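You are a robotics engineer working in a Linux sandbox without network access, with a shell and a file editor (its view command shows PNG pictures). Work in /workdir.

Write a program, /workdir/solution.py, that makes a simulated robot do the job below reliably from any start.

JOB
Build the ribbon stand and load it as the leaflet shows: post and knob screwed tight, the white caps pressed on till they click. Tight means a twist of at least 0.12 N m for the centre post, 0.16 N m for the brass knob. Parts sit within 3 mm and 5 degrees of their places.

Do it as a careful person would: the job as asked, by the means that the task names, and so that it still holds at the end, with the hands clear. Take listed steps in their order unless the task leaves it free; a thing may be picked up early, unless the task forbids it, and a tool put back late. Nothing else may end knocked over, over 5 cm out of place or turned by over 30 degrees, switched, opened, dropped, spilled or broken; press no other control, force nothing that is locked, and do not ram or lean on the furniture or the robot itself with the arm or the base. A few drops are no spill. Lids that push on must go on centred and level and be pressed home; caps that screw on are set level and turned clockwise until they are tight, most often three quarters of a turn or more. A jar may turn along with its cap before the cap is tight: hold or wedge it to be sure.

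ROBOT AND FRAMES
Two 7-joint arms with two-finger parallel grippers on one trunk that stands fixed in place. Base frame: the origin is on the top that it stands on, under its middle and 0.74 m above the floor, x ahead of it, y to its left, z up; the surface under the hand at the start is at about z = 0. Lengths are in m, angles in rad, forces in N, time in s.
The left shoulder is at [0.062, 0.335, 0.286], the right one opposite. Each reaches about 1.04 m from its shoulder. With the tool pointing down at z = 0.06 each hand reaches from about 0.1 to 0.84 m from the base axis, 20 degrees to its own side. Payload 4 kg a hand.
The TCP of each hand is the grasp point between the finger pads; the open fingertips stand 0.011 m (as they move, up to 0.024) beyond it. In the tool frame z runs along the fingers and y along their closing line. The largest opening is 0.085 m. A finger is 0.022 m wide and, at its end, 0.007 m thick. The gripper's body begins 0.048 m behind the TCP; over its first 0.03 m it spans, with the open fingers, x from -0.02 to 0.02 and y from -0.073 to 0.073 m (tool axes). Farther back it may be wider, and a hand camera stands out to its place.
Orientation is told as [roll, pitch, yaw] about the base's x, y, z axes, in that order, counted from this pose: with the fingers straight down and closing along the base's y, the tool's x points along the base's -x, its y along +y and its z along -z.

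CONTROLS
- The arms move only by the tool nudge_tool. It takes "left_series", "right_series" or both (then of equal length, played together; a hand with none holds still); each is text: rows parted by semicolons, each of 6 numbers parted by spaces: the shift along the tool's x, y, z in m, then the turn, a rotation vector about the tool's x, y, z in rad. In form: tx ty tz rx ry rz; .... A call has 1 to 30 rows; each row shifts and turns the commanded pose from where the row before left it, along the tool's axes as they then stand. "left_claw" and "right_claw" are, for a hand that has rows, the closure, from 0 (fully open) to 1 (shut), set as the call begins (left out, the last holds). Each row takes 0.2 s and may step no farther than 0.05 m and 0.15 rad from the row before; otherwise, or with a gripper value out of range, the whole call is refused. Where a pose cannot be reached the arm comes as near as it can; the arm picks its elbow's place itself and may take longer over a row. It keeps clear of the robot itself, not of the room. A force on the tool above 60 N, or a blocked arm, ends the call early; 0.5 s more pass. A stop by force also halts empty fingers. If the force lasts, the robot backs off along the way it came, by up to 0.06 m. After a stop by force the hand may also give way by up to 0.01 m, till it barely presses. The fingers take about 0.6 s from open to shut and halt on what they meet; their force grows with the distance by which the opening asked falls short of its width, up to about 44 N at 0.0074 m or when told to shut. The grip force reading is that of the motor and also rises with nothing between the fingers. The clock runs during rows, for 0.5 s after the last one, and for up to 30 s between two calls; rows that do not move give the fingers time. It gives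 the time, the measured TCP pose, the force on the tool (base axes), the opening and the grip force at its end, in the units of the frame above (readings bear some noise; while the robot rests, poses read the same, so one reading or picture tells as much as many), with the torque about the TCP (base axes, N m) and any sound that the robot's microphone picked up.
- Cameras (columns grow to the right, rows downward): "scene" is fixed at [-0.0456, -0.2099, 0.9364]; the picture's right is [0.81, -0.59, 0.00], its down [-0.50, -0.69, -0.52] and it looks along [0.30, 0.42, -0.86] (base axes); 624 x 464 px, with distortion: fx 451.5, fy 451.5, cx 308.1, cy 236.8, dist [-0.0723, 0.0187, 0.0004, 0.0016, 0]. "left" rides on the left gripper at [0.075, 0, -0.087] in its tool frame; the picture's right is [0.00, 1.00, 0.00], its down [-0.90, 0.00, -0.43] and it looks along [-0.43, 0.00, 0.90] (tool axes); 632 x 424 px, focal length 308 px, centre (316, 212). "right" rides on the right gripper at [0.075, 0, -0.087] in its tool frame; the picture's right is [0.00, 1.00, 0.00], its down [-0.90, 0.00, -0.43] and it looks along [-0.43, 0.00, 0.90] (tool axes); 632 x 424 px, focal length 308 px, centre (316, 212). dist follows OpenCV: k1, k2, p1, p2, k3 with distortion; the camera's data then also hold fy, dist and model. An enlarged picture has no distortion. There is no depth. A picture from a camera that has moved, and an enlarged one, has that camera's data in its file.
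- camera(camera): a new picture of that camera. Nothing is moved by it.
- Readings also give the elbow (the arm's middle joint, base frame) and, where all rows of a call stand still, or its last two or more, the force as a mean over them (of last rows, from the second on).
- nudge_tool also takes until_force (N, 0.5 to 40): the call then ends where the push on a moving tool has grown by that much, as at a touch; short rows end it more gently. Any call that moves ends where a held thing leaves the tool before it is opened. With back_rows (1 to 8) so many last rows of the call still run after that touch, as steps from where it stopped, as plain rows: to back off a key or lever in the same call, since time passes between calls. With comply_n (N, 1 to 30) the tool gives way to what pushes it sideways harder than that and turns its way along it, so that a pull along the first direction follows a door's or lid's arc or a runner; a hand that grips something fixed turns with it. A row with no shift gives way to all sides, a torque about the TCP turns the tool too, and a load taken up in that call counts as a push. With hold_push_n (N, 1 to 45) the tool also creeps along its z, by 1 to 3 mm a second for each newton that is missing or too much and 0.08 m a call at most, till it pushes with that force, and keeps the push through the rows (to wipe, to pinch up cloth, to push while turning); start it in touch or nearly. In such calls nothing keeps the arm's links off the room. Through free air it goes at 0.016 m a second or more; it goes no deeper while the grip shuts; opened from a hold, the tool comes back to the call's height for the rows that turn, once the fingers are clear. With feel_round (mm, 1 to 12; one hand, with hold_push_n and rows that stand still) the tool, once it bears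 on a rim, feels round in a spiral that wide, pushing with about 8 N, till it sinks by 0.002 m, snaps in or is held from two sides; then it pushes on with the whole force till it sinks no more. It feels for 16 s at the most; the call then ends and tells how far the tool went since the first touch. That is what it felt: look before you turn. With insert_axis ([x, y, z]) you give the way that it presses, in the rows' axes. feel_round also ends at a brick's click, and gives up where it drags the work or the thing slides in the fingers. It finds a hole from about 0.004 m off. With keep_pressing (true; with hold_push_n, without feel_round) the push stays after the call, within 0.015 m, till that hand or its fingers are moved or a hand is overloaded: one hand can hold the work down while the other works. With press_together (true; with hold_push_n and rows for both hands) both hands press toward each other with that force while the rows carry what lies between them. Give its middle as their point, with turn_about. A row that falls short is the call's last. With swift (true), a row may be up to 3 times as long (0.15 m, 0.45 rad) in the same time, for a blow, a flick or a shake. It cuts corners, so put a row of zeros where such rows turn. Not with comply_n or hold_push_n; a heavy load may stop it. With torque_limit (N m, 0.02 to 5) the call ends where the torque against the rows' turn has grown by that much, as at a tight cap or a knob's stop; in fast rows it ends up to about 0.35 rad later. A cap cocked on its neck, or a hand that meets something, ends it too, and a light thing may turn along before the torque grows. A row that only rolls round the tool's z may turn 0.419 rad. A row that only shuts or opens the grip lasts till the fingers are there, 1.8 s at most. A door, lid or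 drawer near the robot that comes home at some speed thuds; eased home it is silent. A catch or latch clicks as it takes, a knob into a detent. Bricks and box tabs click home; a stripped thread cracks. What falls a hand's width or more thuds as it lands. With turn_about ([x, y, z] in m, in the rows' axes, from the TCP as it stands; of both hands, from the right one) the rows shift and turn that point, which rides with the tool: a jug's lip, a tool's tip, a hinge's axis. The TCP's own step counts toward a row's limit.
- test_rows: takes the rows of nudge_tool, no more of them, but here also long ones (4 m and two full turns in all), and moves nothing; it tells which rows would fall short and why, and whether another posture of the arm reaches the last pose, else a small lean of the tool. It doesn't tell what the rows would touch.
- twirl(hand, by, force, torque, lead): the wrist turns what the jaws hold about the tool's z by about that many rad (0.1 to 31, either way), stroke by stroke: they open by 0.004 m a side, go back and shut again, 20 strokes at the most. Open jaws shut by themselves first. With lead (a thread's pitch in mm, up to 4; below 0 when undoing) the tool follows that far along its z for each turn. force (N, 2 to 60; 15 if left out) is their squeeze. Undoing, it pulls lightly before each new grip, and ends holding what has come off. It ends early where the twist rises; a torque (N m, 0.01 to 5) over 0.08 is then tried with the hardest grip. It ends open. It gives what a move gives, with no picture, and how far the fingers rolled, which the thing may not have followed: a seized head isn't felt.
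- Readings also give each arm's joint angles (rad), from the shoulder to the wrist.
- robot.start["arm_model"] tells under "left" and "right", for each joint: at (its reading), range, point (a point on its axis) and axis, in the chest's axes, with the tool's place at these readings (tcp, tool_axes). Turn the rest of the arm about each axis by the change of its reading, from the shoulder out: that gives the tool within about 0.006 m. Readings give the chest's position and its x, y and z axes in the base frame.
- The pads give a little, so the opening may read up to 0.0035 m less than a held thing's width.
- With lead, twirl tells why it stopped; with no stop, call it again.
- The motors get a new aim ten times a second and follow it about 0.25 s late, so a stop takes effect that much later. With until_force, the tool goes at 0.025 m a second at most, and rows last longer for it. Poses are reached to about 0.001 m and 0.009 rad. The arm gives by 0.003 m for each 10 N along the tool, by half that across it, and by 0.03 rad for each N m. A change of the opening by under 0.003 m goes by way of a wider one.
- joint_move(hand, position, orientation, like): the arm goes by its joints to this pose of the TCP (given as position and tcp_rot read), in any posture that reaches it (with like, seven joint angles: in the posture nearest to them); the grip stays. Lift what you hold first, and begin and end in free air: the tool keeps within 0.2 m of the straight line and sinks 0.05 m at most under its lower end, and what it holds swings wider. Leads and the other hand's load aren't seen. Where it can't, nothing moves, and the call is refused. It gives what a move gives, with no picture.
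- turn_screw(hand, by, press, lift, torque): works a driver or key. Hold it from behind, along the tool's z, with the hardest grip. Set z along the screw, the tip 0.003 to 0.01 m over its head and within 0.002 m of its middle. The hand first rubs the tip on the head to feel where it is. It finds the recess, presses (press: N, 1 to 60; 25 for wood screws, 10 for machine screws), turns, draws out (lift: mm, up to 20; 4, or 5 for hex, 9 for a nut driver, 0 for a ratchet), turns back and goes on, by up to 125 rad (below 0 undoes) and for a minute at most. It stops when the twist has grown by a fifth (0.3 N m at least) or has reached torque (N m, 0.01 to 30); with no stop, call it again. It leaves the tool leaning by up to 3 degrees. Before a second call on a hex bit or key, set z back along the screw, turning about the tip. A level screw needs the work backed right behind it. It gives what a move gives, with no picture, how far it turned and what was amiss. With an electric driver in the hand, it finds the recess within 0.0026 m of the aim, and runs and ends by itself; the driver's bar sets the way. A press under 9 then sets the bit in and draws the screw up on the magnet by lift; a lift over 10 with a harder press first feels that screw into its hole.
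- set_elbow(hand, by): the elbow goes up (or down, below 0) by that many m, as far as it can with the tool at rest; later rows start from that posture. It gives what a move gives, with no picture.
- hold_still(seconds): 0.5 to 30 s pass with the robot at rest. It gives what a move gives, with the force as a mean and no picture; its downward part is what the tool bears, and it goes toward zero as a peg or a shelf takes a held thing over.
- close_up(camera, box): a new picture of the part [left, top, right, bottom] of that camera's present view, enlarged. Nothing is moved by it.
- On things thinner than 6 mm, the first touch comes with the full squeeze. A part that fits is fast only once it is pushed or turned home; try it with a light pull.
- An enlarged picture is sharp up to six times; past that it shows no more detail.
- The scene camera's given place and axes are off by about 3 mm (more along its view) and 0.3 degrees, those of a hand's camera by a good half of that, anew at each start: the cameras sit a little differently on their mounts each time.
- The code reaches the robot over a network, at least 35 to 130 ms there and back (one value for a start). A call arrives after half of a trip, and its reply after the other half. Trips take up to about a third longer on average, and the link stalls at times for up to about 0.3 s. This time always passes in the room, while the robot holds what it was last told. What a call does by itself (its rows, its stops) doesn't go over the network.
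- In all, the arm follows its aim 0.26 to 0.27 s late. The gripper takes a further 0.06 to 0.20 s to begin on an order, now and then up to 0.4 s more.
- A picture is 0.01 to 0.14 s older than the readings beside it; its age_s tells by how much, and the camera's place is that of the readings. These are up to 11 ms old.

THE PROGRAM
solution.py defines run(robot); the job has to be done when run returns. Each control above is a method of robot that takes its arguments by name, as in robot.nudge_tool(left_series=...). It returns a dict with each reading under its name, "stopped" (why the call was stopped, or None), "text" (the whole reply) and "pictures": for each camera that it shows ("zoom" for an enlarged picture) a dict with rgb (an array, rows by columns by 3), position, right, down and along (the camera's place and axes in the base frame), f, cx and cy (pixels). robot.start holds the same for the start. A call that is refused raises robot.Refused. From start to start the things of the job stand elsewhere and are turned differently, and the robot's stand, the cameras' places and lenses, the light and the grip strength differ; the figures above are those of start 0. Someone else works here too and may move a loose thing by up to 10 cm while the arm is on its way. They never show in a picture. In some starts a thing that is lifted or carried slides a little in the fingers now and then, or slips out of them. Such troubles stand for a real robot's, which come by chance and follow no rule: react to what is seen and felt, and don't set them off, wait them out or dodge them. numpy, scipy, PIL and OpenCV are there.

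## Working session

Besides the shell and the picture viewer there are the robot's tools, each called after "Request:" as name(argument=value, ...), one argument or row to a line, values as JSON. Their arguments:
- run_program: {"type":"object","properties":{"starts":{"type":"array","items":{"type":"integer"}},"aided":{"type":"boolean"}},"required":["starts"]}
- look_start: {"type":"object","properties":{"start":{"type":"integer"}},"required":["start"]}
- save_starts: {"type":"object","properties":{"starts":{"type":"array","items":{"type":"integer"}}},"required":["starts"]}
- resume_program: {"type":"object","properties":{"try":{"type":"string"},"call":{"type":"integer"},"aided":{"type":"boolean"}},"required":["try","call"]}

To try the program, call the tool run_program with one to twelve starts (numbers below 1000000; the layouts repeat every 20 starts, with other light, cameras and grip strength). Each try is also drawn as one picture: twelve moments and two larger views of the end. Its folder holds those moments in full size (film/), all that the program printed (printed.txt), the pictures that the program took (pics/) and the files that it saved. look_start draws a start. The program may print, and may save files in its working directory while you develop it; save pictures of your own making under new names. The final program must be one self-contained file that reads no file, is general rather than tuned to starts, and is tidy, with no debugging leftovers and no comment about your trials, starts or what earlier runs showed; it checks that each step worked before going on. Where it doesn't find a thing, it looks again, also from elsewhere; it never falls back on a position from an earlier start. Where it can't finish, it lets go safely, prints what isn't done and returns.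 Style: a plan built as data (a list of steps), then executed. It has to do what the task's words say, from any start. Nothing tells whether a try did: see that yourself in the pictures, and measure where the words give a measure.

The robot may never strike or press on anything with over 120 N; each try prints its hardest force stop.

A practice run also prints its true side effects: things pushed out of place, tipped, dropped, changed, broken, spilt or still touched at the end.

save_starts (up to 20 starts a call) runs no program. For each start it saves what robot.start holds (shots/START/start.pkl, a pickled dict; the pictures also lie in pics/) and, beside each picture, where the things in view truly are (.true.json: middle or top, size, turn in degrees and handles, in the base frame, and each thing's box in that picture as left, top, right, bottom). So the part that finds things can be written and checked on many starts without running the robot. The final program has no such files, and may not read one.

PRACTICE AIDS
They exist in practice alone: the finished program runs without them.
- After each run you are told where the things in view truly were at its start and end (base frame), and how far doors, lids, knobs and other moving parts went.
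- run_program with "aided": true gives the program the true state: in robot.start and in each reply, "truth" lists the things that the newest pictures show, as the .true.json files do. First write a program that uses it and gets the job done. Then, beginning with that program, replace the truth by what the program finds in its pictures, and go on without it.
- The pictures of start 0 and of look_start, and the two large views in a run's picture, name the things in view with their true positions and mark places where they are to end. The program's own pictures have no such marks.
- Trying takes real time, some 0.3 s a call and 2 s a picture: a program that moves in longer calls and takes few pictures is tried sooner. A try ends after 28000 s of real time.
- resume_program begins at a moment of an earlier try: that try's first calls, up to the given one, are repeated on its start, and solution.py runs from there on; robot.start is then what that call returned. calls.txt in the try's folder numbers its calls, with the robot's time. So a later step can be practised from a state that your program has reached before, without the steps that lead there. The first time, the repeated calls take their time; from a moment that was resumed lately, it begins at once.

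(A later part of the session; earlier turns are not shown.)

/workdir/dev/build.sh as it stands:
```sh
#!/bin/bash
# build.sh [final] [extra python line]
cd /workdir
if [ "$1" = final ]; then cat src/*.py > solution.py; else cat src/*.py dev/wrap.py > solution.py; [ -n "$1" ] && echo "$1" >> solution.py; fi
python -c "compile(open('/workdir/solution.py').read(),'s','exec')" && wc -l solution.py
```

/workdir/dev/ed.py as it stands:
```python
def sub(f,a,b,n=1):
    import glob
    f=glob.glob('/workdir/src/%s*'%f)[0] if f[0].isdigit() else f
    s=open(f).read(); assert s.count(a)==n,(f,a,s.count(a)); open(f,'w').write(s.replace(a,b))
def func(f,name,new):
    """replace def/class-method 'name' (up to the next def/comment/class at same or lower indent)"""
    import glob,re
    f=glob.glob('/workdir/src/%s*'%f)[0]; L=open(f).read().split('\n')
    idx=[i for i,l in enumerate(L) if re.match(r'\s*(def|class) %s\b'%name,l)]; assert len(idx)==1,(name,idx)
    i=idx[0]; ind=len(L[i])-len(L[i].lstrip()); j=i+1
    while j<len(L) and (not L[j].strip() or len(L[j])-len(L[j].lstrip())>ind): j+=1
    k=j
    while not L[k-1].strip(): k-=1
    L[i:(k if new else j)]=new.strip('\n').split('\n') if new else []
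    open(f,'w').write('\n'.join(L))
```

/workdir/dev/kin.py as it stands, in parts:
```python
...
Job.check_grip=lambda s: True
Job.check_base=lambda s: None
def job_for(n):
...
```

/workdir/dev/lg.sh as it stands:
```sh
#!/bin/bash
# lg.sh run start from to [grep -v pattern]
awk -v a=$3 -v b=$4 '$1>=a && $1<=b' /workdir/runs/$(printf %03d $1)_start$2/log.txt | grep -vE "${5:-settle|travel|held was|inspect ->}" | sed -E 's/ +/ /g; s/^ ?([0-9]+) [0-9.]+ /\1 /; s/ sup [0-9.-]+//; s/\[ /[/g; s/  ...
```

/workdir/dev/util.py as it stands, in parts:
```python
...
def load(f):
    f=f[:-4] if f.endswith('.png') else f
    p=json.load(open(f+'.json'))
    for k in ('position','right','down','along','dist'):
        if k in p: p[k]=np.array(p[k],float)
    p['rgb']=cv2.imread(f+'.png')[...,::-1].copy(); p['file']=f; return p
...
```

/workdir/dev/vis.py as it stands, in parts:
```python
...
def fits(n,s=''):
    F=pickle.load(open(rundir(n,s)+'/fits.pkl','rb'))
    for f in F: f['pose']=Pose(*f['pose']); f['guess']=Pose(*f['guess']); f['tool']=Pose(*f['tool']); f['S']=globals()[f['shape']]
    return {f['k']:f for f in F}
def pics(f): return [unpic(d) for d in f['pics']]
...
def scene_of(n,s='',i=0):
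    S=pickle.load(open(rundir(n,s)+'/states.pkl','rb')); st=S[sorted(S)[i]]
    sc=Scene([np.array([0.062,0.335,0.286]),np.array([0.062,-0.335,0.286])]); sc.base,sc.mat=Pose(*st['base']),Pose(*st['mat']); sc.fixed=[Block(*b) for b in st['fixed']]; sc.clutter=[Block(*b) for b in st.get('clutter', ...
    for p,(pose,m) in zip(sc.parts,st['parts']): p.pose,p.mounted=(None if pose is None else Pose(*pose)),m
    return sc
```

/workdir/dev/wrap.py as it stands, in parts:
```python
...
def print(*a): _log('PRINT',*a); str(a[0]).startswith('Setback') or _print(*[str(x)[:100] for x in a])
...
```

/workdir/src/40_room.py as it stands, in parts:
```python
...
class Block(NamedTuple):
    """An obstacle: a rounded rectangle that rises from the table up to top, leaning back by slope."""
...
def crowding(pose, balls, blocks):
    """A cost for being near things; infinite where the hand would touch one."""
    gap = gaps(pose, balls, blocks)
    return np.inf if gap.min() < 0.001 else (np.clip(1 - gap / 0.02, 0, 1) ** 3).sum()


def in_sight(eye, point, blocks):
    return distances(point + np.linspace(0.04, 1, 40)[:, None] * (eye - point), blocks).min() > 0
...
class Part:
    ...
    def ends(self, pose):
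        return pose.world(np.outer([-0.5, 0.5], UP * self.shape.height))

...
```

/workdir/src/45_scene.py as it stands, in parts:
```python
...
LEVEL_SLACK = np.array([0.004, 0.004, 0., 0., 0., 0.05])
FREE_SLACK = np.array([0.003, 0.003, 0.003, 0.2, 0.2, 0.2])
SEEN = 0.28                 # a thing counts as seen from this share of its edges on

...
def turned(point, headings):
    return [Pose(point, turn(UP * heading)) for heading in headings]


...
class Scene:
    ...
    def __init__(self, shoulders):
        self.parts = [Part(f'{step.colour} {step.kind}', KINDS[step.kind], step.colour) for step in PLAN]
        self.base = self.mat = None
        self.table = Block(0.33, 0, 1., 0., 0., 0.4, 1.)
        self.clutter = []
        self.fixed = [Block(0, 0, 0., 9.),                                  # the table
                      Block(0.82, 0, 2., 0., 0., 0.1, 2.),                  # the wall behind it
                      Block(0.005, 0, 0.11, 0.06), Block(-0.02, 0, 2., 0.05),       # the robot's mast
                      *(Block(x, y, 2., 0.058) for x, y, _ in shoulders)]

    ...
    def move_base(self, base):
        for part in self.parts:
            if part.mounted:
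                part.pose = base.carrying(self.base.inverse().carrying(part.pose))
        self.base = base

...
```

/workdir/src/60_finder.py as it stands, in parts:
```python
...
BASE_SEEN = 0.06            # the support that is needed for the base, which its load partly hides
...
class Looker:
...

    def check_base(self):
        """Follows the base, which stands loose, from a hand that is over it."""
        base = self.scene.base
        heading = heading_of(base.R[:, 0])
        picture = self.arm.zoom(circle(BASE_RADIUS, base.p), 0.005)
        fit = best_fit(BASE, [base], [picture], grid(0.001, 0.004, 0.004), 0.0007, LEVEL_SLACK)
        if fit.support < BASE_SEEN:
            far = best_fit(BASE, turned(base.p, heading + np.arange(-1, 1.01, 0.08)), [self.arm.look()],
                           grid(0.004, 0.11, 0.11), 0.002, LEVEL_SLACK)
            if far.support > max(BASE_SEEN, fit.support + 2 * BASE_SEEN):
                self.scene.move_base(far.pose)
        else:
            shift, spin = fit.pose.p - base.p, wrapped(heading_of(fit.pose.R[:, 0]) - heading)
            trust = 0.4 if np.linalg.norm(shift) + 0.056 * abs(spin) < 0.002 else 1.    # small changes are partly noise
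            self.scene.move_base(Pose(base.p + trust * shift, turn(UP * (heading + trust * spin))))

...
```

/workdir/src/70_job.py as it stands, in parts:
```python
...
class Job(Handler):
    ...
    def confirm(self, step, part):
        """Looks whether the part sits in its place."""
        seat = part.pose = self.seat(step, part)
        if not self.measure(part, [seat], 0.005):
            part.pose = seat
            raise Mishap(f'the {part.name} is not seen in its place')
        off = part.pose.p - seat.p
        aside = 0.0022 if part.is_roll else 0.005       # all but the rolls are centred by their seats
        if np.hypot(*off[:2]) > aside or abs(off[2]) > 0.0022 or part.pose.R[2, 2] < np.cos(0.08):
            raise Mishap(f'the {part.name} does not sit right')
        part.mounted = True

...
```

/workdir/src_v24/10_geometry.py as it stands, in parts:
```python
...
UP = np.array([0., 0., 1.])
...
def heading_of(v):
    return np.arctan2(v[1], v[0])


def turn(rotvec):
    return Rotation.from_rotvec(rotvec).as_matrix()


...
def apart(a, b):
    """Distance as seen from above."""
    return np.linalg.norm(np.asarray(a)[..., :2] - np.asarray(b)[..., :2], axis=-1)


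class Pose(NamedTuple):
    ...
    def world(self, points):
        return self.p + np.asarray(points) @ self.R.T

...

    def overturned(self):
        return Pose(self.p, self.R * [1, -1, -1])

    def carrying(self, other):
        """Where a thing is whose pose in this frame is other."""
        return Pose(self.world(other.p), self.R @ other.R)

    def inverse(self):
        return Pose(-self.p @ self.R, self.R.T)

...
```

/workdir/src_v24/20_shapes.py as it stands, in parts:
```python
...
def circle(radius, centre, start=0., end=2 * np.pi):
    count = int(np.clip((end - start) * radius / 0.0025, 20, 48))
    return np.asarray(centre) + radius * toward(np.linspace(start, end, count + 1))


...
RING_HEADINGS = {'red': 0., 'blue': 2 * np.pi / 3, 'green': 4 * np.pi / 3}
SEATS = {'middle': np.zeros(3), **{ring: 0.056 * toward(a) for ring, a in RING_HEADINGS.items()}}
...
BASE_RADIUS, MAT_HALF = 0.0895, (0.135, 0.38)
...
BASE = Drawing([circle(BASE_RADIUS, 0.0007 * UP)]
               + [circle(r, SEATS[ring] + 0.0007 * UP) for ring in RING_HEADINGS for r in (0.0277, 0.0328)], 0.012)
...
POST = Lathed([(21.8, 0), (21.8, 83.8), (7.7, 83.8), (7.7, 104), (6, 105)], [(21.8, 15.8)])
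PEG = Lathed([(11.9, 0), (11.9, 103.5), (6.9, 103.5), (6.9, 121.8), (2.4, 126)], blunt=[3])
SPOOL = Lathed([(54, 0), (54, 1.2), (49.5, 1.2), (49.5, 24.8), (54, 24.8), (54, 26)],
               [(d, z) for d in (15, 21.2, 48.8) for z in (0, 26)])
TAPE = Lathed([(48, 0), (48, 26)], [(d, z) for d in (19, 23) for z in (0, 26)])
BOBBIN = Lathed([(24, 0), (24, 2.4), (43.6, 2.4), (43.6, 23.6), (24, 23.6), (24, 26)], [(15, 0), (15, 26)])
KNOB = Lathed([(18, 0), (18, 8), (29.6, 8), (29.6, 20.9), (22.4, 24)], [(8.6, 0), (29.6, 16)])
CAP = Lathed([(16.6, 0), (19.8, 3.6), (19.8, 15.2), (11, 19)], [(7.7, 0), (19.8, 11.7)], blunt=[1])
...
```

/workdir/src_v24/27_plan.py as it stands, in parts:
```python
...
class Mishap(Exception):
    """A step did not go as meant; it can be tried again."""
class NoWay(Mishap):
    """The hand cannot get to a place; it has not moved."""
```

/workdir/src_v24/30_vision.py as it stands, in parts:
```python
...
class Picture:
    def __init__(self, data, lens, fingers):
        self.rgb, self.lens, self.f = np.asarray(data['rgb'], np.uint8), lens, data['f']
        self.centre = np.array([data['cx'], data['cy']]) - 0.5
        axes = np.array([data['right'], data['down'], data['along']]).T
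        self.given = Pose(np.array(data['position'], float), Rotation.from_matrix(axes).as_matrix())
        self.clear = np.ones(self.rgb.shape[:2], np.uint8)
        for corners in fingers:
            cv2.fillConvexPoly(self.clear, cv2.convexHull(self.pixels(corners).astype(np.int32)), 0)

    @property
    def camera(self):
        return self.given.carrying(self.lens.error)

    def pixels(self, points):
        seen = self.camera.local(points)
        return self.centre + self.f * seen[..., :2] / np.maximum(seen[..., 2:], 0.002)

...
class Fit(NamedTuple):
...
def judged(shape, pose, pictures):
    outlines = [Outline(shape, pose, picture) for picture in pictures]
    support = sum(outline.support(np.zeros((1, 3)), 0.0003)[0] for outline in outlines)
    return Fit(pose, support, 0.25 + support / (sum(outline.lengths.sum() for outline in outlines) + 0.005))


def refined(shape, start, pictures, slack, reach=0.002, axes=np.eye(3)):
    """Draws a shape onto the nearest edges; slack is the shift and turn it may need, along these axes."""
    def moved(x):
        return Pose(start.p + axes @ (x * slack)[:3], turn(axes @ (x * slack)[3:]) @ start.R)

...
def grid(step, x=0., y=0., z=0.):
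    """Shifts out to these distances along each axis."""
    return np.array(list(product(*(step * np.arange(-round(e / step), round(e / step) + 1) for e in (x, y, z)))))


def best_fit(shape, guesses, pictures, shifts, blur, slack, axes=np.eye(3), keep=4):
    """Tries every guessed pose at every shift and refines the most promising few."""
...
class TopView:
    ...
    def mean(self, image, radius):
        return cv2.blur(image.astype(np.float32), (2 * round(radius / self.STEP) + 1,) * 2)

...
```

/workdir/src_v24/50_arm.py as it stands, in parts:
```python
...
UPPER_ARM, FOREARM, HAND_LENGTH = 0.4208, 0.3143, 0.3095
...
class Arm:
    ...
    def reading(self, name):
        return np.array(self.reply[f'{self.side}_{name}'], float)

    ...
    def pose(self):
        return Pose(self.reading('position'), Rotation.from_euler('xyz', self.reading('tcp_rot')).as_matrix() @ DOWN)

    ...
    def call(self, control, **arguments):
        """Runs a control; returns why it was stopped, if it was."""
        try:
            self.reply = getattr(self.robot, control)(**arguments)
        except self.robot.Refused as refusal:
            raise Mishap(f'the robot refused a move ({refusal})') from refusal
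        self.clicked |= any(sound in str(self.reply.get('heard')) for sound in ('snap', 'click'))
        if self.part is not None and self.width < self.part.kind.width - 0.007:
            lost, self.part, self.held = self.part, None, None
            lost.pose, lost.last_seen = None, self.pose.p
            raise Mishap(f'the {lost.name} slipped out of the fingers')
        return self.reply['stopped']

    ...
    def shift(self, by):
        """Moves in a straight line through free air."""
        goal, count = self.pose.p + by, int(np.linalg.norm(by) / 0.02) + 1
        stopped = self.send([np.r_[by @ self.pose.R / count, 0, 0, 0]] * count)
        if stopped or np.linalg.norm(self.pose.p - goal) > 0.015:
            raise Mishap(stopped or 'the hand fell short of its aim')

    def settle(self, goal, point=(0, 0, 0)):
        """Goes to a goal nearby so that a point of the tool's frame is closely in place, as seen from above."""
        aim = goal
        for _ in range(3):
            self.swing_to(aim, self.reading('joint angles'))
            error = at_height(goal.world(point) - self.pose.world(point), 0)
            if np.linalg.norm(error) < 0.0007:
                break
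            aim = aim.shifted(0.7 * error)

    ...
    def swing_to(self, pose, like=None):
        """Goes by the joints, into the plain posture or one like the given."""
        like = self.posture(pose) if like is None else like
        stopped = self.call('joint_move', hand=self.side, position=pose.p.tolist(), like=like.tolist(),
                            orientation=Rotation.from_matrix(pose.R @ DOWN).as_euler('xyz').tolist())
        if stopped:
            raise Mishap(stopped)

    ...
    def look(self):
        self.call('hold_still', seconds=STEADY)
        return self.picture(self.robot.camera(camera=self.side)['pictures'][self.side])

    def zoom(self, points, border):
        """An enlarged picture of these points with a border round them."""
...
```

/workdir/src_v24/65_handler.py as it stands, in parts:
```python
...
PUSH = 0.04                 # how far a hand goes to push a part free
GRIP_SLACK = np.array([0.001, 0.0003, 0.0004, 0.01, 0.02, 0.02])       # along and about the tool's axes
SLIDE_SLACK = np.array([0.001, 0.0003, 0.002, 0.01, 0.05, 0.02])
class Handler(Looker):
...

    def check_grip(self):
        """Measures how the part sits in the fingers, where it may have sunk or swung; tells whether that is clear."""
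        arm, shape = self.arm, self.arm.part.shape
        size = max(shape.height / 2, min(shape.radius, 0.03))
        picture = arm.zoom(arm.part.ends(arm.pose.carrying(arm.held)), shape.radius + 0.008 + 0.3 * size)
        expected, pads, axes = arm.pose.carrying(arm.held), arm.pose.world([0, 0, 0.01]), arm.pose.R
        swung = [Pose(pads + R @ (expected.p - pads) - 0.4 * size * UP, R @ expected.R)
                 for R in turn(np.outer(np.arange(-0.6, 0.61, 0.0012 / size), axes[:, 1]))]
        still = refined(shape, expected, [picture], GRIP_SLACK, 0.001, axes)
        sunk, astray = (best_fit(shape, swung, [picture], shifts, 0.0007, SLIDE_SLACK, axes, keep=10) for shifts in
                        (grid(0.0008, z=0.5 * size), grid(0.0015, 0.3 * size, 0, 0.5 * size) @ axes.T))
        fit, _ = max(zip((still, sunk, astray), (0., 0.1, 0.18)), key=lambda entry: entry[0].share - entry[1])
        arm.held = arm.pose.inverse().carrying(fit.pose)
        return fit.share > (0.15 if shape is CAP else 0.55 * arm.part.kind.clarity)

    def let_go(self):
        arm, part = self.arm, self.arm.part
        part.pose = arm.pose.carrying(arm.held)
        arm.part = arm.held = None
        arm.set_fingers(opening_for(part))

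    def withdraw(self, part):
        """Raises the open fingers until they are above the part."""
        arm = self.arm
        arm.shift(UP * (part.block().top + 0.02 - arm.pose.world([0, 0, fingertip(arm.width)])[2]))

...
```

View /workdir/tmp/m.png

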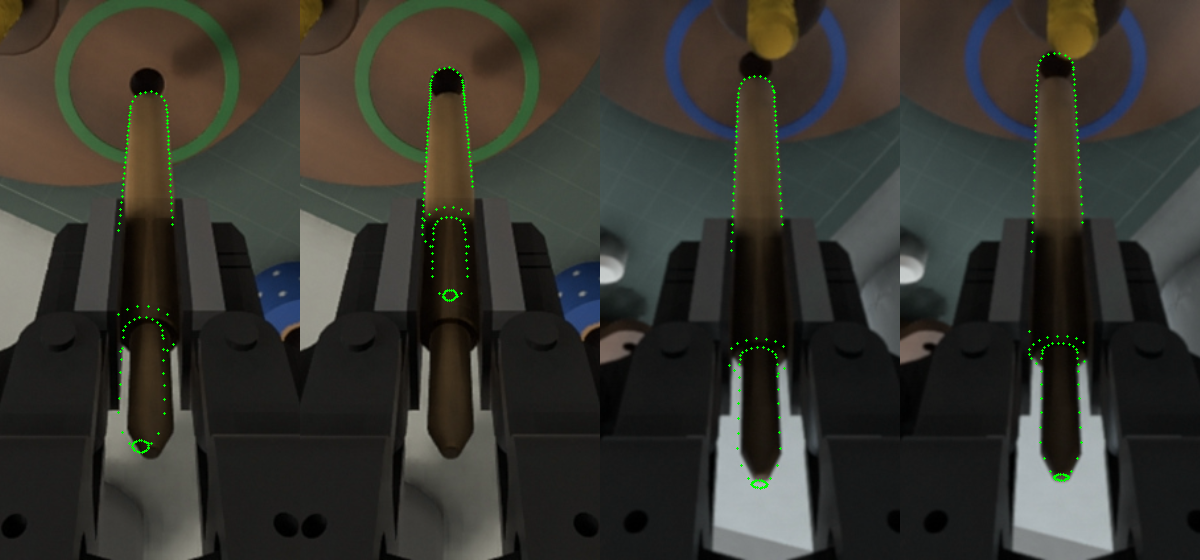

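```bash
cd /workdir && cat > dev/gripeval.py <<'E'
exec(open('/workdir/dev/vis.py').read())
cv2.setNumThreads(1)
NAMES=dict(PEG='stand peg',POST='centre post',SPOOL='ribbon spool',TAPE='tape roll',BOBBIN='twine bobbin',KNOB='brass knob',CAP='peg cap')
out=[]
n=int(sys.argv[1])
for d in sorted(glob.glob('/workdir/runs/%03d_*'%n)):
    s=d.split('start')[1]; F=fits(n,s); base=scene_of(n,s).base
    for k,f in F.items():
        if not f['who'].startswith('check_grip') or f['shape']=='PLATE': continue
        T=[t for t in f['truth'] if t['name']==NAMES[f['shape']] and np.linalg.norm(t['centre']-f['guess'].p)<0.04]
        if not T: continue
        t=min(T,key=lambda t:np.linalg.norm(t['centre']-f['guess'].p))
        p=pics(f)[0]; shape=f['S']; axes=f['tool'].R; expected=f['guess']
        if shape is PEG:
            for r in RING_HEADINGS: cv2.fillConvexPoly(p.clear,cv2.convexHull(p.pixels(base.world(circle(0.008,SEATS[r]))).astype(np.int32)),0)
        R={}
        R['still']=refined(shape,expected,[p],GRIP_SLACK,0.001,axes)
        R['loose']=refined(shape,expected,[p],np.array([0.0015,0.0008,0.001,0.02,0.03,0.02]),0.0015,axes)
        R['twice']=refined(shape,R['still'].pose,[p],GRIP_SLACK,0.001,axes)
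        R['grid']=best_fit(shape,[expected],[p],grid(0.0004,0.0016,0.0008,0.0012)@axes.T,0.0005,GRIP_SLACK*[1,1.5,1,1.5,1,1],axes)
        if shape is PEG:
            size=0.063; pads=f['tool'].world([0,0,0.01])
            swung=[Pose(pads+Q@(expected.p-pads)-0.4*size*UP,Q@expected.R) for Q in turn(np.outer(np.arange(-0.6,0.61,0.0012/size),axes[:,1]))]
            R['sunk'],R['astray']=(best_fit(shape,swung,[p],sh,0.0007,SLIDE_SLACK,axes,keep=10) for sh in (grid(0.0008,z=0.5*size),grid(0.0015,0.3*size,0,0.5*size)@axes.T))
        else:
            R['sunk'],R['astray']=(Fit(F[k+i]['pose'],0,F[k+i]['share']) for i in (1,2))
        R['none']=judged(shape,expected,[p])
        out.append(dict(n=n,s=s,k=k,shape=f['shape'],t=t,axes=axes,R={a:(tuple(b.pose),b.share) for a,b in R.items()}))
pickle.dump(out,open('/workdir/tmp/ge%d.pkl'%n,'wb'))
E
(python dev/gripeval.py 24 & python dev/gripeval.py 25; wait)
cat > tmp/b.py <<'E'
exec(open('/workdir/dev/vis.py').read())
D=sum((pickle.load(open('tmp/ge%d.pkl'%n,'rb')) for n in (24,25)),[])
def err(d,a): return (d['R'][a][0][0]-d['t']['centre'])*1000
for sh in ('POST','PEG','SPOOL','TAPE','BOBBIN','KNOB','CAP'):
    E=[d for d in D if d['shape']==sh and np.linalg.norm(err(d,'none'))<3]
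    print(sh,len(E),' | '.join('%s xy %.2f/%.1f z %.1f sh %.2f'%(a,np.sqrt(np.mean([(err(d,a)[:2]**2).sum() for d in E])),max(np.hypot(*err(d,a)[:2]) for d in E),np.sqrt(np.mean([err(d,a)[2]**2 for d in E])),np.mean([d['R'][a][1] for d in E])) for a in ('none','still','loose','twice','grid','sunk')))
print('moved')
for d in D:
    m=np.linalg.norm(err(d,'none'))>=3
    if m or max(d['R']['sunk'][1]-0.05,d['R']['astray'][1]-0.12)>d['R']['still'][1]:
        print('M' if m else ' ',d['s'],d['k'],d['shape'],'tilt',d['t']['tilt'],' '.join('%s %.2f(%.1f)'%(a,d['R'][a][1],np.linalg.norm(err(d,a))) for a in ('none','still','loose','grid','sunk','astray')))
E
python tmp/b.py
```

```text
POST 16 none xy 0.61/1.1 z 0.4 sh 0.35 | still xy 0.68/1.1 z 0.5 sh 0.48 | loose xy 0.84/1.3 z 0.8 sh 0.50 | twice xy 0.72/1.2 z 0.6 sh 0.49 | grid xy 0.89/1.5 z 0.8 sh 0.50 | sunk xy 0.92/1.5 z 1.0 sh 0.50
PEG 57 none xy 0.78/2.0 z 0.9 sh 0.36 | still xy 0.82/1.7 z 0.8 sh 0.46 | loose xy 0.84/2.0 z 0.8 sh 0.47 | twice xy 0.88/1.9 z 0.8 sh 0.47 | grid xy 1.14/2.4 z 0.9 sh 0.49 | sunk xy 5.55/17.3 z 33.5 sh 0.41
SPOOL 44 none xy 0.55/1.3 z 0.4 sh 0.48 | still xy 0.68/1.1 z 0.4 sh 0.57 | loose xy 0.73/1.3 z 0.4 sh 0.58 | twice xy 0.72/1.3 z 0.4 sh 0.58 | grid xy 0.96/1.5 z 0.5 sh 0.58 | sunk xy 0.81/1.7 z 0.4 sh 0.58
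TAPE 43 none xy 0.70/2.1 z 0.4 sh 0.51 | still xy 0.65/1.4 z 0.4 sh 0.68 | loose xy 0.59/1.0 z 0.4 sh 0.70 | twice xy 0.61/1.1 z 0.4 sh 0.69 | grid xy 0.68/1.3 z 0.4 sh 0.70 | sunk xy 0.59/1.1 z 0.3 sh 0.71
BOBBIN 44 none xy 0.82/2.7 z 0.5 sh 0.40 | still xy 0.81/2.4 z 0.4 sh 0.51 | loose xy 0.79/1.9 z 0.4 sh 0.52 | twice xy 0.81/2.2 z 0.4 sh 0.52 | grid xy 0.82/1.7 z 0.5 sh 0.52 | sunk xy 0.78/2.3 z 0.4 sh 0.53
KNOB 1 none xy 0.55/0.5 z 0.8 sh 0.46 | still xy 0.64/0.6 z 0.8 sh 0.52 | loose xy 0.73/0.7 z 0.8 sh 0.53 | twice xy 0.71/0.7 z 0.8 sh 0.53 | grid xy 1.63/1.6 z 1.7 sh 0.52 | sunk xy 0.89/0.9 z 0.9 sh 0.53
CAP 39 none xy 0.67/2.0 z 0.7 sh 0.21 | still xy 0.86/1.6 z 0.6 sh 0.33 | loose xy 0.83/1.6 z 0.6 sh 0.35 | twice xy 0.89/1.7 z 0.6 sh 0.34 | grid xy 1.23/3.2 z 0.9 sh 0.35 | sunk xy 1.39/3.8 z 3.0 sh 0.35
moved
  14 57 BOBBIN tilt 3 none 0.25(0.8) still 0.29(0.6) loose 0.50(1.2) grid 0.52(1.5) sunk 0.48(1.2) astray 0.46(1.5)
M 15 213 CAP tilt 90 none -0.01(3.8) still 0.04(3.7) loose 0.05(3.6) grid 0.12(3.3) sunk 0.22(4.6) astray 0.26(1.8)
  15 219 CAP tilt 88 none 0.42(1.3) still 0.44(1.2) loose 0.47(0.6) grid 0.49(0.7) sunk 0.49(0.4) astray 0.49(0.5)
  17 189 CAP tilt 3 none 0.18(0.8) still 0.23(0.7) loose 0.29(0.5) grid 0.31(0.7) sunk 0.30(2.1) astray 0.32(8.1)
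  19 102 TAPE tilt 2 none 0.10(1.2) still 0.18(2.0) loose 0.18(1.8) grid 0.69(1.1) sunk 0.69(1.3) astray 0.69(1.5)
  2 175 CAP tilt 2 none 0.09(0.6) still 0.21(0.3) loose 0.33(0.6) grid 0.34(0.9) sunk 0.35(8.9) astray 0.35(5.9)
  3 48 PEG tilt 0 none 0.26(0.5) still 0.36(0.4) loose 0.51(0.8) grid 0.53(1.6) sunk 0.42(38.1) astray 0.38(25.4)
  3 60 BOBBIN tilt 3 none 0.34(2.8) still 0.35(2.5) loose 0.36(2.0) grid 0.41(1.9) sunk 0.45(2.7) astray 0.53(0.5)
  3 64 BOBBIN tilt 4 none 0.46(2.9) still 0.47(2.6) loose 0.47(2.0) grid 0.47(1.3) sunk 0.56(0.7) astray 0.57(0.7)
  3 182 CAP tilt 1 none 0.12(1.1) still 0.27(1.6) loose 0.27(1.6) grid 0.27(1.7) sunk 0.38(9.7) astray 0.36(5.2)
  3 192 CAP tilt 0 none 0.30(0.4) still 0.31(0.5) loose 0.33(0.8) grid 0.34(1.1) sunk 0.36(9.4) astray 0.36(7.7)
  8 66 TAPE tilt 4 none 0.26(1.6) still 0.28(1.4) loose 0.68(0.6) grid 0.39(1.5) sunk 0.70(0.5) astray 0.70(0.6)
  20 57 BOBBIN tilt 0 none 0.29(0.9) still 0.30(0.7) loose 0.49(1.2) grid 0.47(1.4) sunk 0.50(1.3) astray 0.50(1.4)
M 27 234 CAP tilt 86 none 0.29(3.9) still 0.36(3.7) loose 0.35(3.2) grid 0.42(1.9) sunk 0.39(2.3) astray 0.39(2.2)
  29 30 PEG tilt 0 none 0.21(0.2) still 0.30(0.5) loose 0.30(0.3) grid 0.49(1.6) sunk 0.40(33.8) astray 0.44(27.5)
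M 29 33 PEG tilt 2 none 0.30(31.3) still 0.43(31.2) loose 0.44(31.0) grid 0.44(30.0) sunk 0.39(31.7) astray 0.37(40.3)
```

```bash
cd /workdir && cat > tmp/b.py <<'E'
exec(open('/workdir/dev/vis.py').read())
D=sum((pickle.load(open('tmp/ge%d.pkl'%n,'rb')) for n in (24,25)),[])
def err(d,a): return (d['R'][a][0][0]-d['t']['centre'])*1000
for sh in ('POST','PEG','SPOOL','TAPE','BOBBIN','CAP'):
    E=[d for d in D if d['shape']==sh and np.linalg.norm(err(d,'none'))<3]
    def st(f): e=np.array([np.hypot(*f(d)[:2]) for d in E]); return '%.2f/%.1f'%(np.sqrt((e**2).mean()),e.max())
    print(sh,'still',st(lambda d:err(d,'still')),'n+g',st(lambda d:(err(d,'none')+err(d,'grid'))/2),'n+l',st(lambda d:(err(d,'none')+err(d,'loose'))/2),'mean tool err grid',np.mean([err(d,'grid')@d['axes'] for d in E],0).round(2),np.std([err(d,'grid')@d['axes'] for d in E],0).round(2),'none',np.mean([err(d,'none')@d['axes'] for d in E],0).round(2),np.std([err(d,'none')@d['axes'] for d in E],0).round(2))
E
python tmp/b.py; for d in runs/02[45]_*; do awk '/===/{k=$6} /lower \[[0-9. ]+ 3\. +\]/{c[k]++} END{for(k in c) printf "%s %d  ", k, c[k]; print ""}' $d/log.txt; done | tr -d "',"
```

```text
POST still 0.68/1.1 n+g 0.67/1.1 n+l 0.66/1.0 mean tool err grid [-0.38  0.02  0.7 ] [0.59 0.55 0.45] none [ 0.04 -0.03  0.25] [0.49 0.36 0.35]
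PEG still 0.82/1.7 n+g 0.82/1.9 n+l 0.75/1.7 mean tool err grid [-0.75 -0.05  0.63] [0.72 0.45 0.71] none [-0.06  0.   -0.21] [0.78 0.31 0.79]
SPOOL still 0.68/1.1 n+g 0.66/1.1 n+l 0.58/1.0 mean tool err grid [-0.44 -0.05  0.48] [0.44 0.54 0.51] none [-0.04 -0.05  0.12] [0.47 0.3  0.4 ]
TAPE still 0.65/1.4 n+g 0.60/1.3 n+l 0.55/1.3 mean tool err grid [-0.15 -0.06  0.16] [0.5  0.35 0.43] none [-0.14 -0.07 -0.06] [0.59 0.24 0.47]
BOBBIN still 0.81/2.4 n+g 0.71/1.8 n+l 0.74/2.3 mean tool err grid [ 0.18 -0.03 -0.19] [0.61 0.4  0.55] none [-0.26 -0.03  0.03] [0.56 0.31 0.67]
CAP still 0.86/1.6 n+g 0.87/2.2 n+l 0.70/1.6 mean tool err grid [-0.22  0.04  0.29] [0.98 0.45 0.99] none [0.01 0.14 0.46] [0.59 0.27 0.58]
post 1  knob 1  tape 3  cap 3  plate 1  spool 3  bobbin 3  peg 3  
post 1  knob 1  tape 3  cap 3  plate 1  spool 3  bobbin 3  peg 5  
post 1  knob 1  tape 3  cap 3  plate 1  spool 3  bobbin 3  peg 7  
post 1  knob 1  tape 3  cap 7  plate 1  spool 3  bobbin 3  peg 3  
post 1  knob 1  tape 3  cap 3  plate 1  spool 3  bobbin 3  peg 3  
post 1  knob 1  tape 3  cap 3  plate 1  spool 3  bobbin 3  peg 4  
post 1  knob 1  tape 3  cap 4  plate 1  spool 3  bobbin 3  peg 3  
post 1  knob 1  tape 3  cap 3  plate 1  spool 3  bobbin 3  peg 3  
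post 1  knob 3  tape 3  cap 7  plate 1  spool 3  bobbin 3  peg 3  
post 1  tape 1  bobbin 1  peg 3  
post 1  knob 3  tape 3  cap 3  plate 2  spool 3  bobbin 3  peg 10  
post 1  knob 1  tape 3  cap 3  plate 1  spool 3  bobbin 3  peg 15  
post 1  peg 4  
post 1  knob 1  tape 3  cap 5  plate 1  spool 3  bobbin 3  peg 4  
post 1  knob 1  tape 3  cap 3  plate 1  spool 3  bobbin 3  peg 3  
post 1  knob 1  tape 3  cap 6  plate 1  spool 3  bobbin 3  peg 3  
```

```bash
cd /workdir && cat > tmp/e.py <<'E'
exec(open('dev/ed.py').read())
sub('10','''    def overturned(self):''','''    def part_way(self, other, share):
        spin = Rotation.from_matrix(other.R @ self.R.T).as_rotvec()
        return Pose(self.p + share * (other.p - self.p), turn(share * spin) @ self.R)

    def overturned(self):''')
func('60','check_base','''
    def check_base(self):
        """Follows the base, which stands loose, from a hand that is over it."""
        base = self.scene.base
        picture = self.arm.zoom(circle(BASE_RADIUS, base.p), 0.005)
        near = best_fit(BASE, [base], [picture], grid(0.001, 0.004, 0.004), 0.0007, LEVEL_SLACK)
        if near.support > BASE_SEEN:
            slight = apart(near.pose.world(BASE.points), base.world(BASE.points)).max() < 0.002
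            self.scene.move_base(base.part_way(near.pose, 0.4 if slight else 1.))       # slight changes are partly noise
        else:
            guesses = turned(base.p, heading_of(base.R[:, 0]) + np.arange(-1, 1.01, 0.08))
            far = best_fit(BASE, guesses, [self.arm.look()], grid(0.004, 0.11, 0.11), 0.002, LEVEL_SLACK)
            if far.support > max(BASE_SEEN, near.support + 2 * BASE_SEEN):
                self.scene.move_base(far.pose)
''')
func('65','check_grip','''
    def check_grip(self):
        """Measures how the part sits in the fingers, where it may have sunk or swung; tells whether that is clear."""
        arm, part, shape = self.arm, self.arm.part, self.arm.part.shape
        size = max(shape.height / 2, min(shape.radius, 0.03))
        expected, pads, axes = arm.pose.carrying(arm.held), arm.pose.world([0, 0, 0.01]), arm.pose.R
        picture = arm.zoom(part.ends(expected), shape.radius + 0.008 + 0.3 * size)
        for ring in RING_HEADINGS if shape is PEG else ():      # a hole in the base looks like a peg's end
            picture.hide(self.scene.base.world(circle(0.008, SEATS[ring])))
        swung = [Pose(pads + R @ (expected.p - pads) - 0.4 * size * UP, R @ expected.R)
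                 for R in turn(np.outer(np.arange(-0.6, 0.61, 0.0012 / size), axes[:, 1]))]
        still = best_fit(shape, [expected], [picture], grid(0.0004, 0.0012, 0.0008, 0.0008) @ axes.T, 0.0005,
                         GRIP_SLACK, axes)
        sunk, astray = (best_fit(shape, swung, [picture], shifts, 0.0007, SLIDE_SLACK, axes, keep=10) for shifts in
                        (grid(0.0008, z=0.5 * size), grid(0.0015, 0.3 * size, 0, 0.5 * size) @ axes.T))

        def merit(entry):
            fit, doubt = entry
            return fit.share - doubt - 0.1 * np.linalg.norm(part.ends(fit.pose)[0] - part.ends(expected)[0]) / size

        still = still._replace(pose=expected.part_way(still.pose, 0.5))
        fit, _ = max((still, 0.), (sunk, 0.06), (astray, 0.1), key=merit)
        arm.held = arm.pose.inverse().carrying(fit.pose)
        return fit.share > (0.15 if shape is CAP else 0.55 * part.kind.clarity)
''')
sub('65','[0.001, 0.0003, 0.0004, 0.01, 0.02, 0.02])       #','[0.001, 0.0005, 0.0004, 0.015, 0.02, 0.02])      #')
sub('30','''        for corners in fingers:
            cv2.fillConvexPoly(self.clear, cv2.convexHull(self.pixels(corners).astype(np.int32)), 0)
''','''        for corners in fingers:
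            self.hide(corners)

    def hide(self, corners):
        cv2.fillConvexPoly(self.clear, cv2.convexHull(self.pixels(corners).astype(np.int32)), 0)
''')
sub('50',"raise Mishap(f'the robot refused","raise NoWay(f'the robot refused")
sub('27','The hand cannot get to a place; it has not moved.','The hand cannot get to a place; it has touched nothing.')
sub('50','''        for _ in range(3):
            self.swing_to(aim, self.reading('joint angles'))
''','''        for _ in range(3):
            try:
                self.swing_to(aim, self.reading('joint angles'))
            except NoWay:           # close to the robot itself, only straight moves are allowed
                self.shift(goal.world(point) - self.pose.world(point))
''')
sub('50','''            return np.inf
        return 0.1''','''            return np.inf
        if apart(np.linspace(self.shoulder, pose.world([0, 0, -HAND_LENGTH]), 20), MAST).min() < 0.085:
            return np.inf
        return 0.1''')
sub('45',"Block(-0.02, 0, 2., 0.05),       # the robot's mast","Block(*MAST, 2., 0.05),          # the mast and its foot")
sub('45',"SEEN = 0.28 ","MAST = (-0.02, 0.)          # where the mast of the robot's scene camera rises\nSEEN = 0.28 ")
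sub('70','aside = 0.0022 if','aside = 0.0018 if')
E
python tmp/e.py; cat > tmp/a.py <<'E'
exec(open('/workdir/dev/vis.py').read())
M=[]
for n in (24,25):
  for d in sorted(glob.glob('/workdir/runs/%03d_*'%n)):
    s=d.split('start')[1]; F=fits(n,s); b=np.round(scene_of(n,s).base.p/0.005)*0.005
    for k,f in F.items():
        if f['who'].startswith('inspect') and f['shape'] in('SPOOL','TAPE','BOBBIN') and apart(f['guess'].p,b)<0.06 and k+1 in F and F[k+1]['shape']==f['shape']:
            seat=b+SEATS[f['step'][3]]; T=[np.array(t['centre']) for t in f['truth'] if 'centre' in t and 'peg' not in t['name']]; t=min(T,key=lambda t:np.linalg.norm(t-f['pose'].p))
            M.append((apart(F[k+1]['pose'].p,f['guess'].p)*1000,apart(t,seat)*1000,s,f['shape']))
M.sort(reverse=True); print(len(M),[(round(a,1),round(b,1),s,sh) for a,b,s,sh in M if a>1.4 or b>1.7])
E
python tmp/a.py | sed 's/np.float64//g'; python dev/undef.py | grep -v "unused local"; (python dev/kin.py 0 1 2 3 4 5 6 7 8 9 > tmp/k1 & python dev/kin.py 10 11 12 13 14 15 16 17 18 19 > tmp/k2; wait); cat tmp/k1 tmp/k2
```

```text
145 [((257.6), (56.0), '31', 'SPOOL'), ((12.4), (56.0), '31', 'SPOOL'), ((1.9), (2.5), '24', 'TAPE'), ((1.5), (2.1), '3', 'BOBBIN'), ((1.0), (2.0), '32', 'SPOOL'), ((1.0), (1.8), '32', 'TAPE'), ((0.8), (1.8), '2', 'BOBBIN')]
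unused globals {'run'}
unused methods set()
long lines [1253]
   LIMIT [ 1.22  1.14  0.    0.   -0.    2.   -0.95]
0 sim 869 calls 528 cpu 22 ['put knob']
1 sim 858 calls 524 cpu 19 []
2 sim 819 calls 513 cpu 22 []
3 sim 804 calls 517 cpu 21 []
4 sim 902 calls 536 cpu 25 []
5 sim 865 calls 514 cpu 23 []
6 sim 855 calls 521 cpu 23 ['put knob']
7 sim 953 calls 556 cpu 27 ['put plate', 'put knob']
8 sim 928 calls 536 cpu 26 ['put plate']
9 sim 996 calls 609 cpu 29 ['put plate', 'put knob', 'put knob', 'put cap', 'put cap']
10 sim 964 calls 546 cpu 22 ['put plate']
11 sim 857 calls 527 cpu 25 ['put plate']
12 sim 1025 calls 564 cpu 25 ['put knob', 'put knob']
13 sim 893 calls 525 cpu 23 []
14 sim 834 calls 507 cpu 23 []
15 sim 853 calls 520 cpu 21 []
   LIMIT [ 1.22  1.14  0.    0.   -0.    2.   -0.95]
16 sim 945 calls 566 cpu 25 ['put knob', 'put knob']
17 sim 922 calls 540 cpu 23 ['put cap']
18 sim 871 calls 517 cpu 22 []
19 sim 1047 calls 612 cpu 26 ['put cap', 'put cap', 'put cap', 'put cap', 'put cap']
```

```bash
cd /workdir && dev/lg.sh 25 30 345 400 "travel|inspect ->|settle|check_base|fingers 0.085" | head -24; dev/lg.sh 25 26 130 300 | grep -E "===|lower \[0.0[23]|check_grip<|held now|grasp" | cut -c1-140
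```

```text
345 fingers 0.065 -> 0.0647 0.2 N F[-0.3 -0.3 0.4] [0.2008 -0.2271 0.1156]
349 fit 76 pick_up<fetch SPOOL [0.1386 -0.2722 0.019] ax[-0.237 0.002 0.971] share 0.63 d [0.3 0.3 0.] true-fit [-0.6 0.2 0.]
350 lower [0.0348 5. 0.004] -> False [0.1409 -0.2694 0.0403] F[0.5 -0.4 -0.4] foot None
352 fingers 0.000 -> 0.0552 29.4 N F[-0.5 -1.3 0.2] [0.1407 -0.2703 0.0376]
359 held was [0.0034 0. 0.0186] ax[-0.53 -0.001 -0.848] w 0.0552
361 fit 78 check_grip<g SPOOL [0.3212 0.0998 0.1718] ax[-0.018 0.027 0.999] share 0.32 d [0.1 0. -0.2] true-fit [-0.2 -0.8 0.2]
361 fit 79 <genexpr><check_grip SPOOL [0.3193 0.0986 0.1712] ax[0.045 0.038 0.998] share 0.30 d [2.4 1.3 7.4] true-fit [1.7 0.4 0.8]
361 fit 80 <genexpr><check_grip SPOOL [0.3139 0.0957 0.1568] ax[-0.346 -0.172 0.922] share 0.35 d [-3. -1.7 -7.] true-fit [7.1 3.3 15.2]
361 held now [0.0036 0. 0.0188] ax[-0.53 -0.034 -0.847]
361 PRINT Setback: it is not clear how the red spool sits in the fingers.
363 held was [0.0036 0. 0.0188] ax[-0.53 -0.034 -0.847] w 0.0552
365 fit 81 check_grip<g SPOOL [0.3211 0.0996 0.1718] ax[-0.03 0.049 0.998] share 0.38 d [-0.1 -0.2 0.] true-fit [-0.1 -0.6 0.2]
365 fit 82 <genexpr><check_grip SPOOL [0.3198 0.0991 0.1712] ax[-0.01 0.067 0.998] share 0.39 d [3. 1.8 7.7] true-fit [1.2 -0.1 0.8]
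365 fit 83 <genexpr><check_grip SPOOL [0.3194 0.0989 0.1709] ax[-0.011 0.064 0.998] share 0.39 d [2.5 1.6 7.4] true-fit [1.6 0.1 1.1]
365 held now [0.0034 0.0002 0.0189] ax[-0.529 -0.059 -0.847]
368 lower [0.035 2.5 0.0012] -> True [0.285 -0.2162 0.0411] F[0.3 -0.3 0.2] foot [0.2794 -0.2206 0.0087]
369 fingers 0.065 -> 0.0646 0.1 N F[0.6 0.5 -0.1] [0.2842 -0.2156 0.0412]
381 fit 85 inspect<g SPOOL [0.2794 -0.221 0.0203] ax[0.004 0.002 1.] share 0.62 d [0.4 -1.1 -3.] true-fit [0.6 -0. -0.3]
381 fit 86 inspect<g SPOOL [0.2794 -0.221 0.0203] ax[0.004 0.002 1.] share 0.62 d [0. -0. -0.] true-fit [0.6 -0. -0.3]
381 grasp left cost 1.03 [0.2859 -0.2163 0.0369] h0.63 l-0.65 held [0.0036 -0. 0.0181] slant -0.65 put None
382 fingers 0.065 -> 0.0645 0.0 N F[-0.3 0.1 0.1] [0.3053 -0.2853 0.1224]
386 fit 87 pick_up<fetch SPOOL [0.2799 -0.2207 0.0203] ax[0.004 0.002 1.] share 0.62 d [0.6 0.3 0.] true-fit [0.1 -0.3 -0.3]
387 lower [0.0282 5. 0.004] -> False [0.2855 -0.2167 0.0382] F[0.2 0.7 0.9] foot None
389 fingers 0.000 -> 0.0538 29.2 N F[-0.5 -0.4 -0.1] [0.2861 -0.2163 0.0372]
138 === ('slide_home', 'wood', 'peg', 'green', 0.0, -0.02, 0.0, 0.0) cpu 20 real 600
146 grasp left cost 0.12 [0.4202 0.4691 0.1104] h1.89 l0.00 held [-0.0001 -0. 0.0341] slant 0.00 put None
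161 fit 30 check_grip<g PEG [0.2872 0.2016 0.1155] ax[0.001 -0.002 1.] share 0.45 d [0.5 0.3 -0.2] true-fit [0.8 0.4 0.5]
161 held now [0.0002 0.0002 0.0343] ax[0.004 -0. -1.]
163 lower [0.0301 3.] -> True [0.287 0.2012 0.1289] F[1.2 0.4 -0.4] foot [0.2874 0.2014 0.0316]
166 lower [0.0305 3.] -> True [0.2858 0.2015 0.1101] F[1.2 -0.2 0.1] foot [0.2864 0.2015 0.0128]
175 === ('slide_home', 'wood', 'peg', 'blue', 0.0, -0.02, 0.0, 0.0) cpu 23 real 669
182 grasp left cost 0.07 [0.4197 0.5192 0.111] h0.91 l0.00 held [-0.0001 0. 0.0341] slant 0.00 put None
195 fit 39 check_grip<g PEG [0.287 0.2981 0.1159] ax[-0.011 -0.003 1.] share 0.41 d [-0. -0.1 0.] true-fit [1. -0.1 -0.9]
195 held now [0.0005 0.0001 0.0341] ax[-0.005 0.005 -1.]
198 lower [0.0294 3.] -> True [0.287 0.2992 0.1109] F[-0.5 0. 0.4] foot [0.287 0.299 0.0138]
207 === ('slide_home', 'wood', 'peg', 'red', 0.0, -0.02, 0.0, 0.0) cpu 25 real 718
213 grasp left cost 0.02 [0.4212 0.5701 0.1092] h-0.67 l0.00 held [0. -0. 0.0341] slant -0.00 put None
228 fit 48 check_grip<g PEG [0.3704 0.2497 0.116] ax[-0.008 -0.001 1.] share 0.49 d [-0.9 0.1 0.2] true-fit [0.6 0.3 1.]
228 held now [-0.001 0.0003 0.0338] ax[-0.007 -0. -1.]
230 lower [0.0301 3.] -> True [0.3725 0.2496 0.1289] F[0.4 0.5 -0.2] foot [0.3717 0.2498 0.0321]
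233 lower [0.0303 3.] -> True [0.3716 0.2502 0.127] F[-0.5 -0.5 0.1] foot [0.3706 0.2505 0.0302]
236 lower [0.0299 3.] -> True [0.3711 0.2491 0.1277] F[-0.1 -0.7 0.] foot [0.3705 0.2498 0.0309]
242 fit 52 check_grip<g PEG [0.3697 0.2485 0.1104] ax[0.003 -0.004 1.] share 0.51 d [0.3 -0. 0.] true-fit [1.3 -0.5 0.6]
242 held now [-0.0007 0.0002 0.0337] ax[-0.005 0.002 -1.]
244 lower [0.0293 3.] -> True [0.373 0.2509 0.1289] F[-1.1 0.3 0.8] foot [0.3717 0.2512 0.0321]
247 lower [0.0299 3.] -> True [0.3716 0.2493 0.1268] F[-0.2 1.3 0.1] foot [0.3705 0.2499 0.03]
250 lower [0.0301 3.] -> True [0.3721 0.2484 0.129] F[-0.6 -0.3 0.4] foot [0.3709 0.2488 0.0322]
256 fit 56 check_grip<g PEG [0.371 0.2496 0.1107] ax[0.003 -0.003 1.] share 0.50 d [-0. 0.1 0.1] true-fit [1. -0.6 1.3]
256 held now [-0.0008 0.0001 0.0337] ax[-0.005 0.002 -1.]
259 lower [0.0296 3.] -> True [0.3707 0.2505 0.109] F[1.1 -0.7 0.5] foot [0.3698 0.2509 0.0123]
268 === ('slide_home', 'green', 'bobbin', 'green', 0.106, 0.0, 0.0, 0.0) cpu 30 real 795
274 grasp left cost 1.12 [0.383 0.0985 0.0392] h-0.58 l-0.52 held [0.003 -0. 0.0203] slant -0.52 put None
279 lower [0.0279 5. 0.004] -> False [0.3826 0.0993 0.0422] F[0. -0.7 -0.7] foot None
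288 fit 65 check_grip<g BOBBIN [0.2867 0.2015 0.1721] ax[-0.004 -0.005 1.] share 0.54 d [0. -0.1 -0.] true-fit [0.3 0.5 -0.1]
288 held now [0.0027 0. 0.0202] ax[-0.487 0.001 -0.873]
295 lower [0.0254 3.] -> True [0.2886 0.1951 0.0651] F[0. -0.3 0.7] foot [0.287 0.2025 0.0331]
```

```bash
cd /workdir && python - <<'E'
exec(open('dev/ed.py').read())
sub('60',"0.4 if slight else 1.))       # slight changes are partly noise","0.4 if slight else 1.))     # a slight change is partly noise")
sub('65',"0.55 * part.kind.clarity","0.5 * part.kind.clarity")
E
python dev/undef.py | grep -v "unused local"; dev/build.sh; rm -rf src_v25; cp -r src src_v25
```

```text
unused globals {'run'}
unused methods set()
long lines []
1815 solution.py
```

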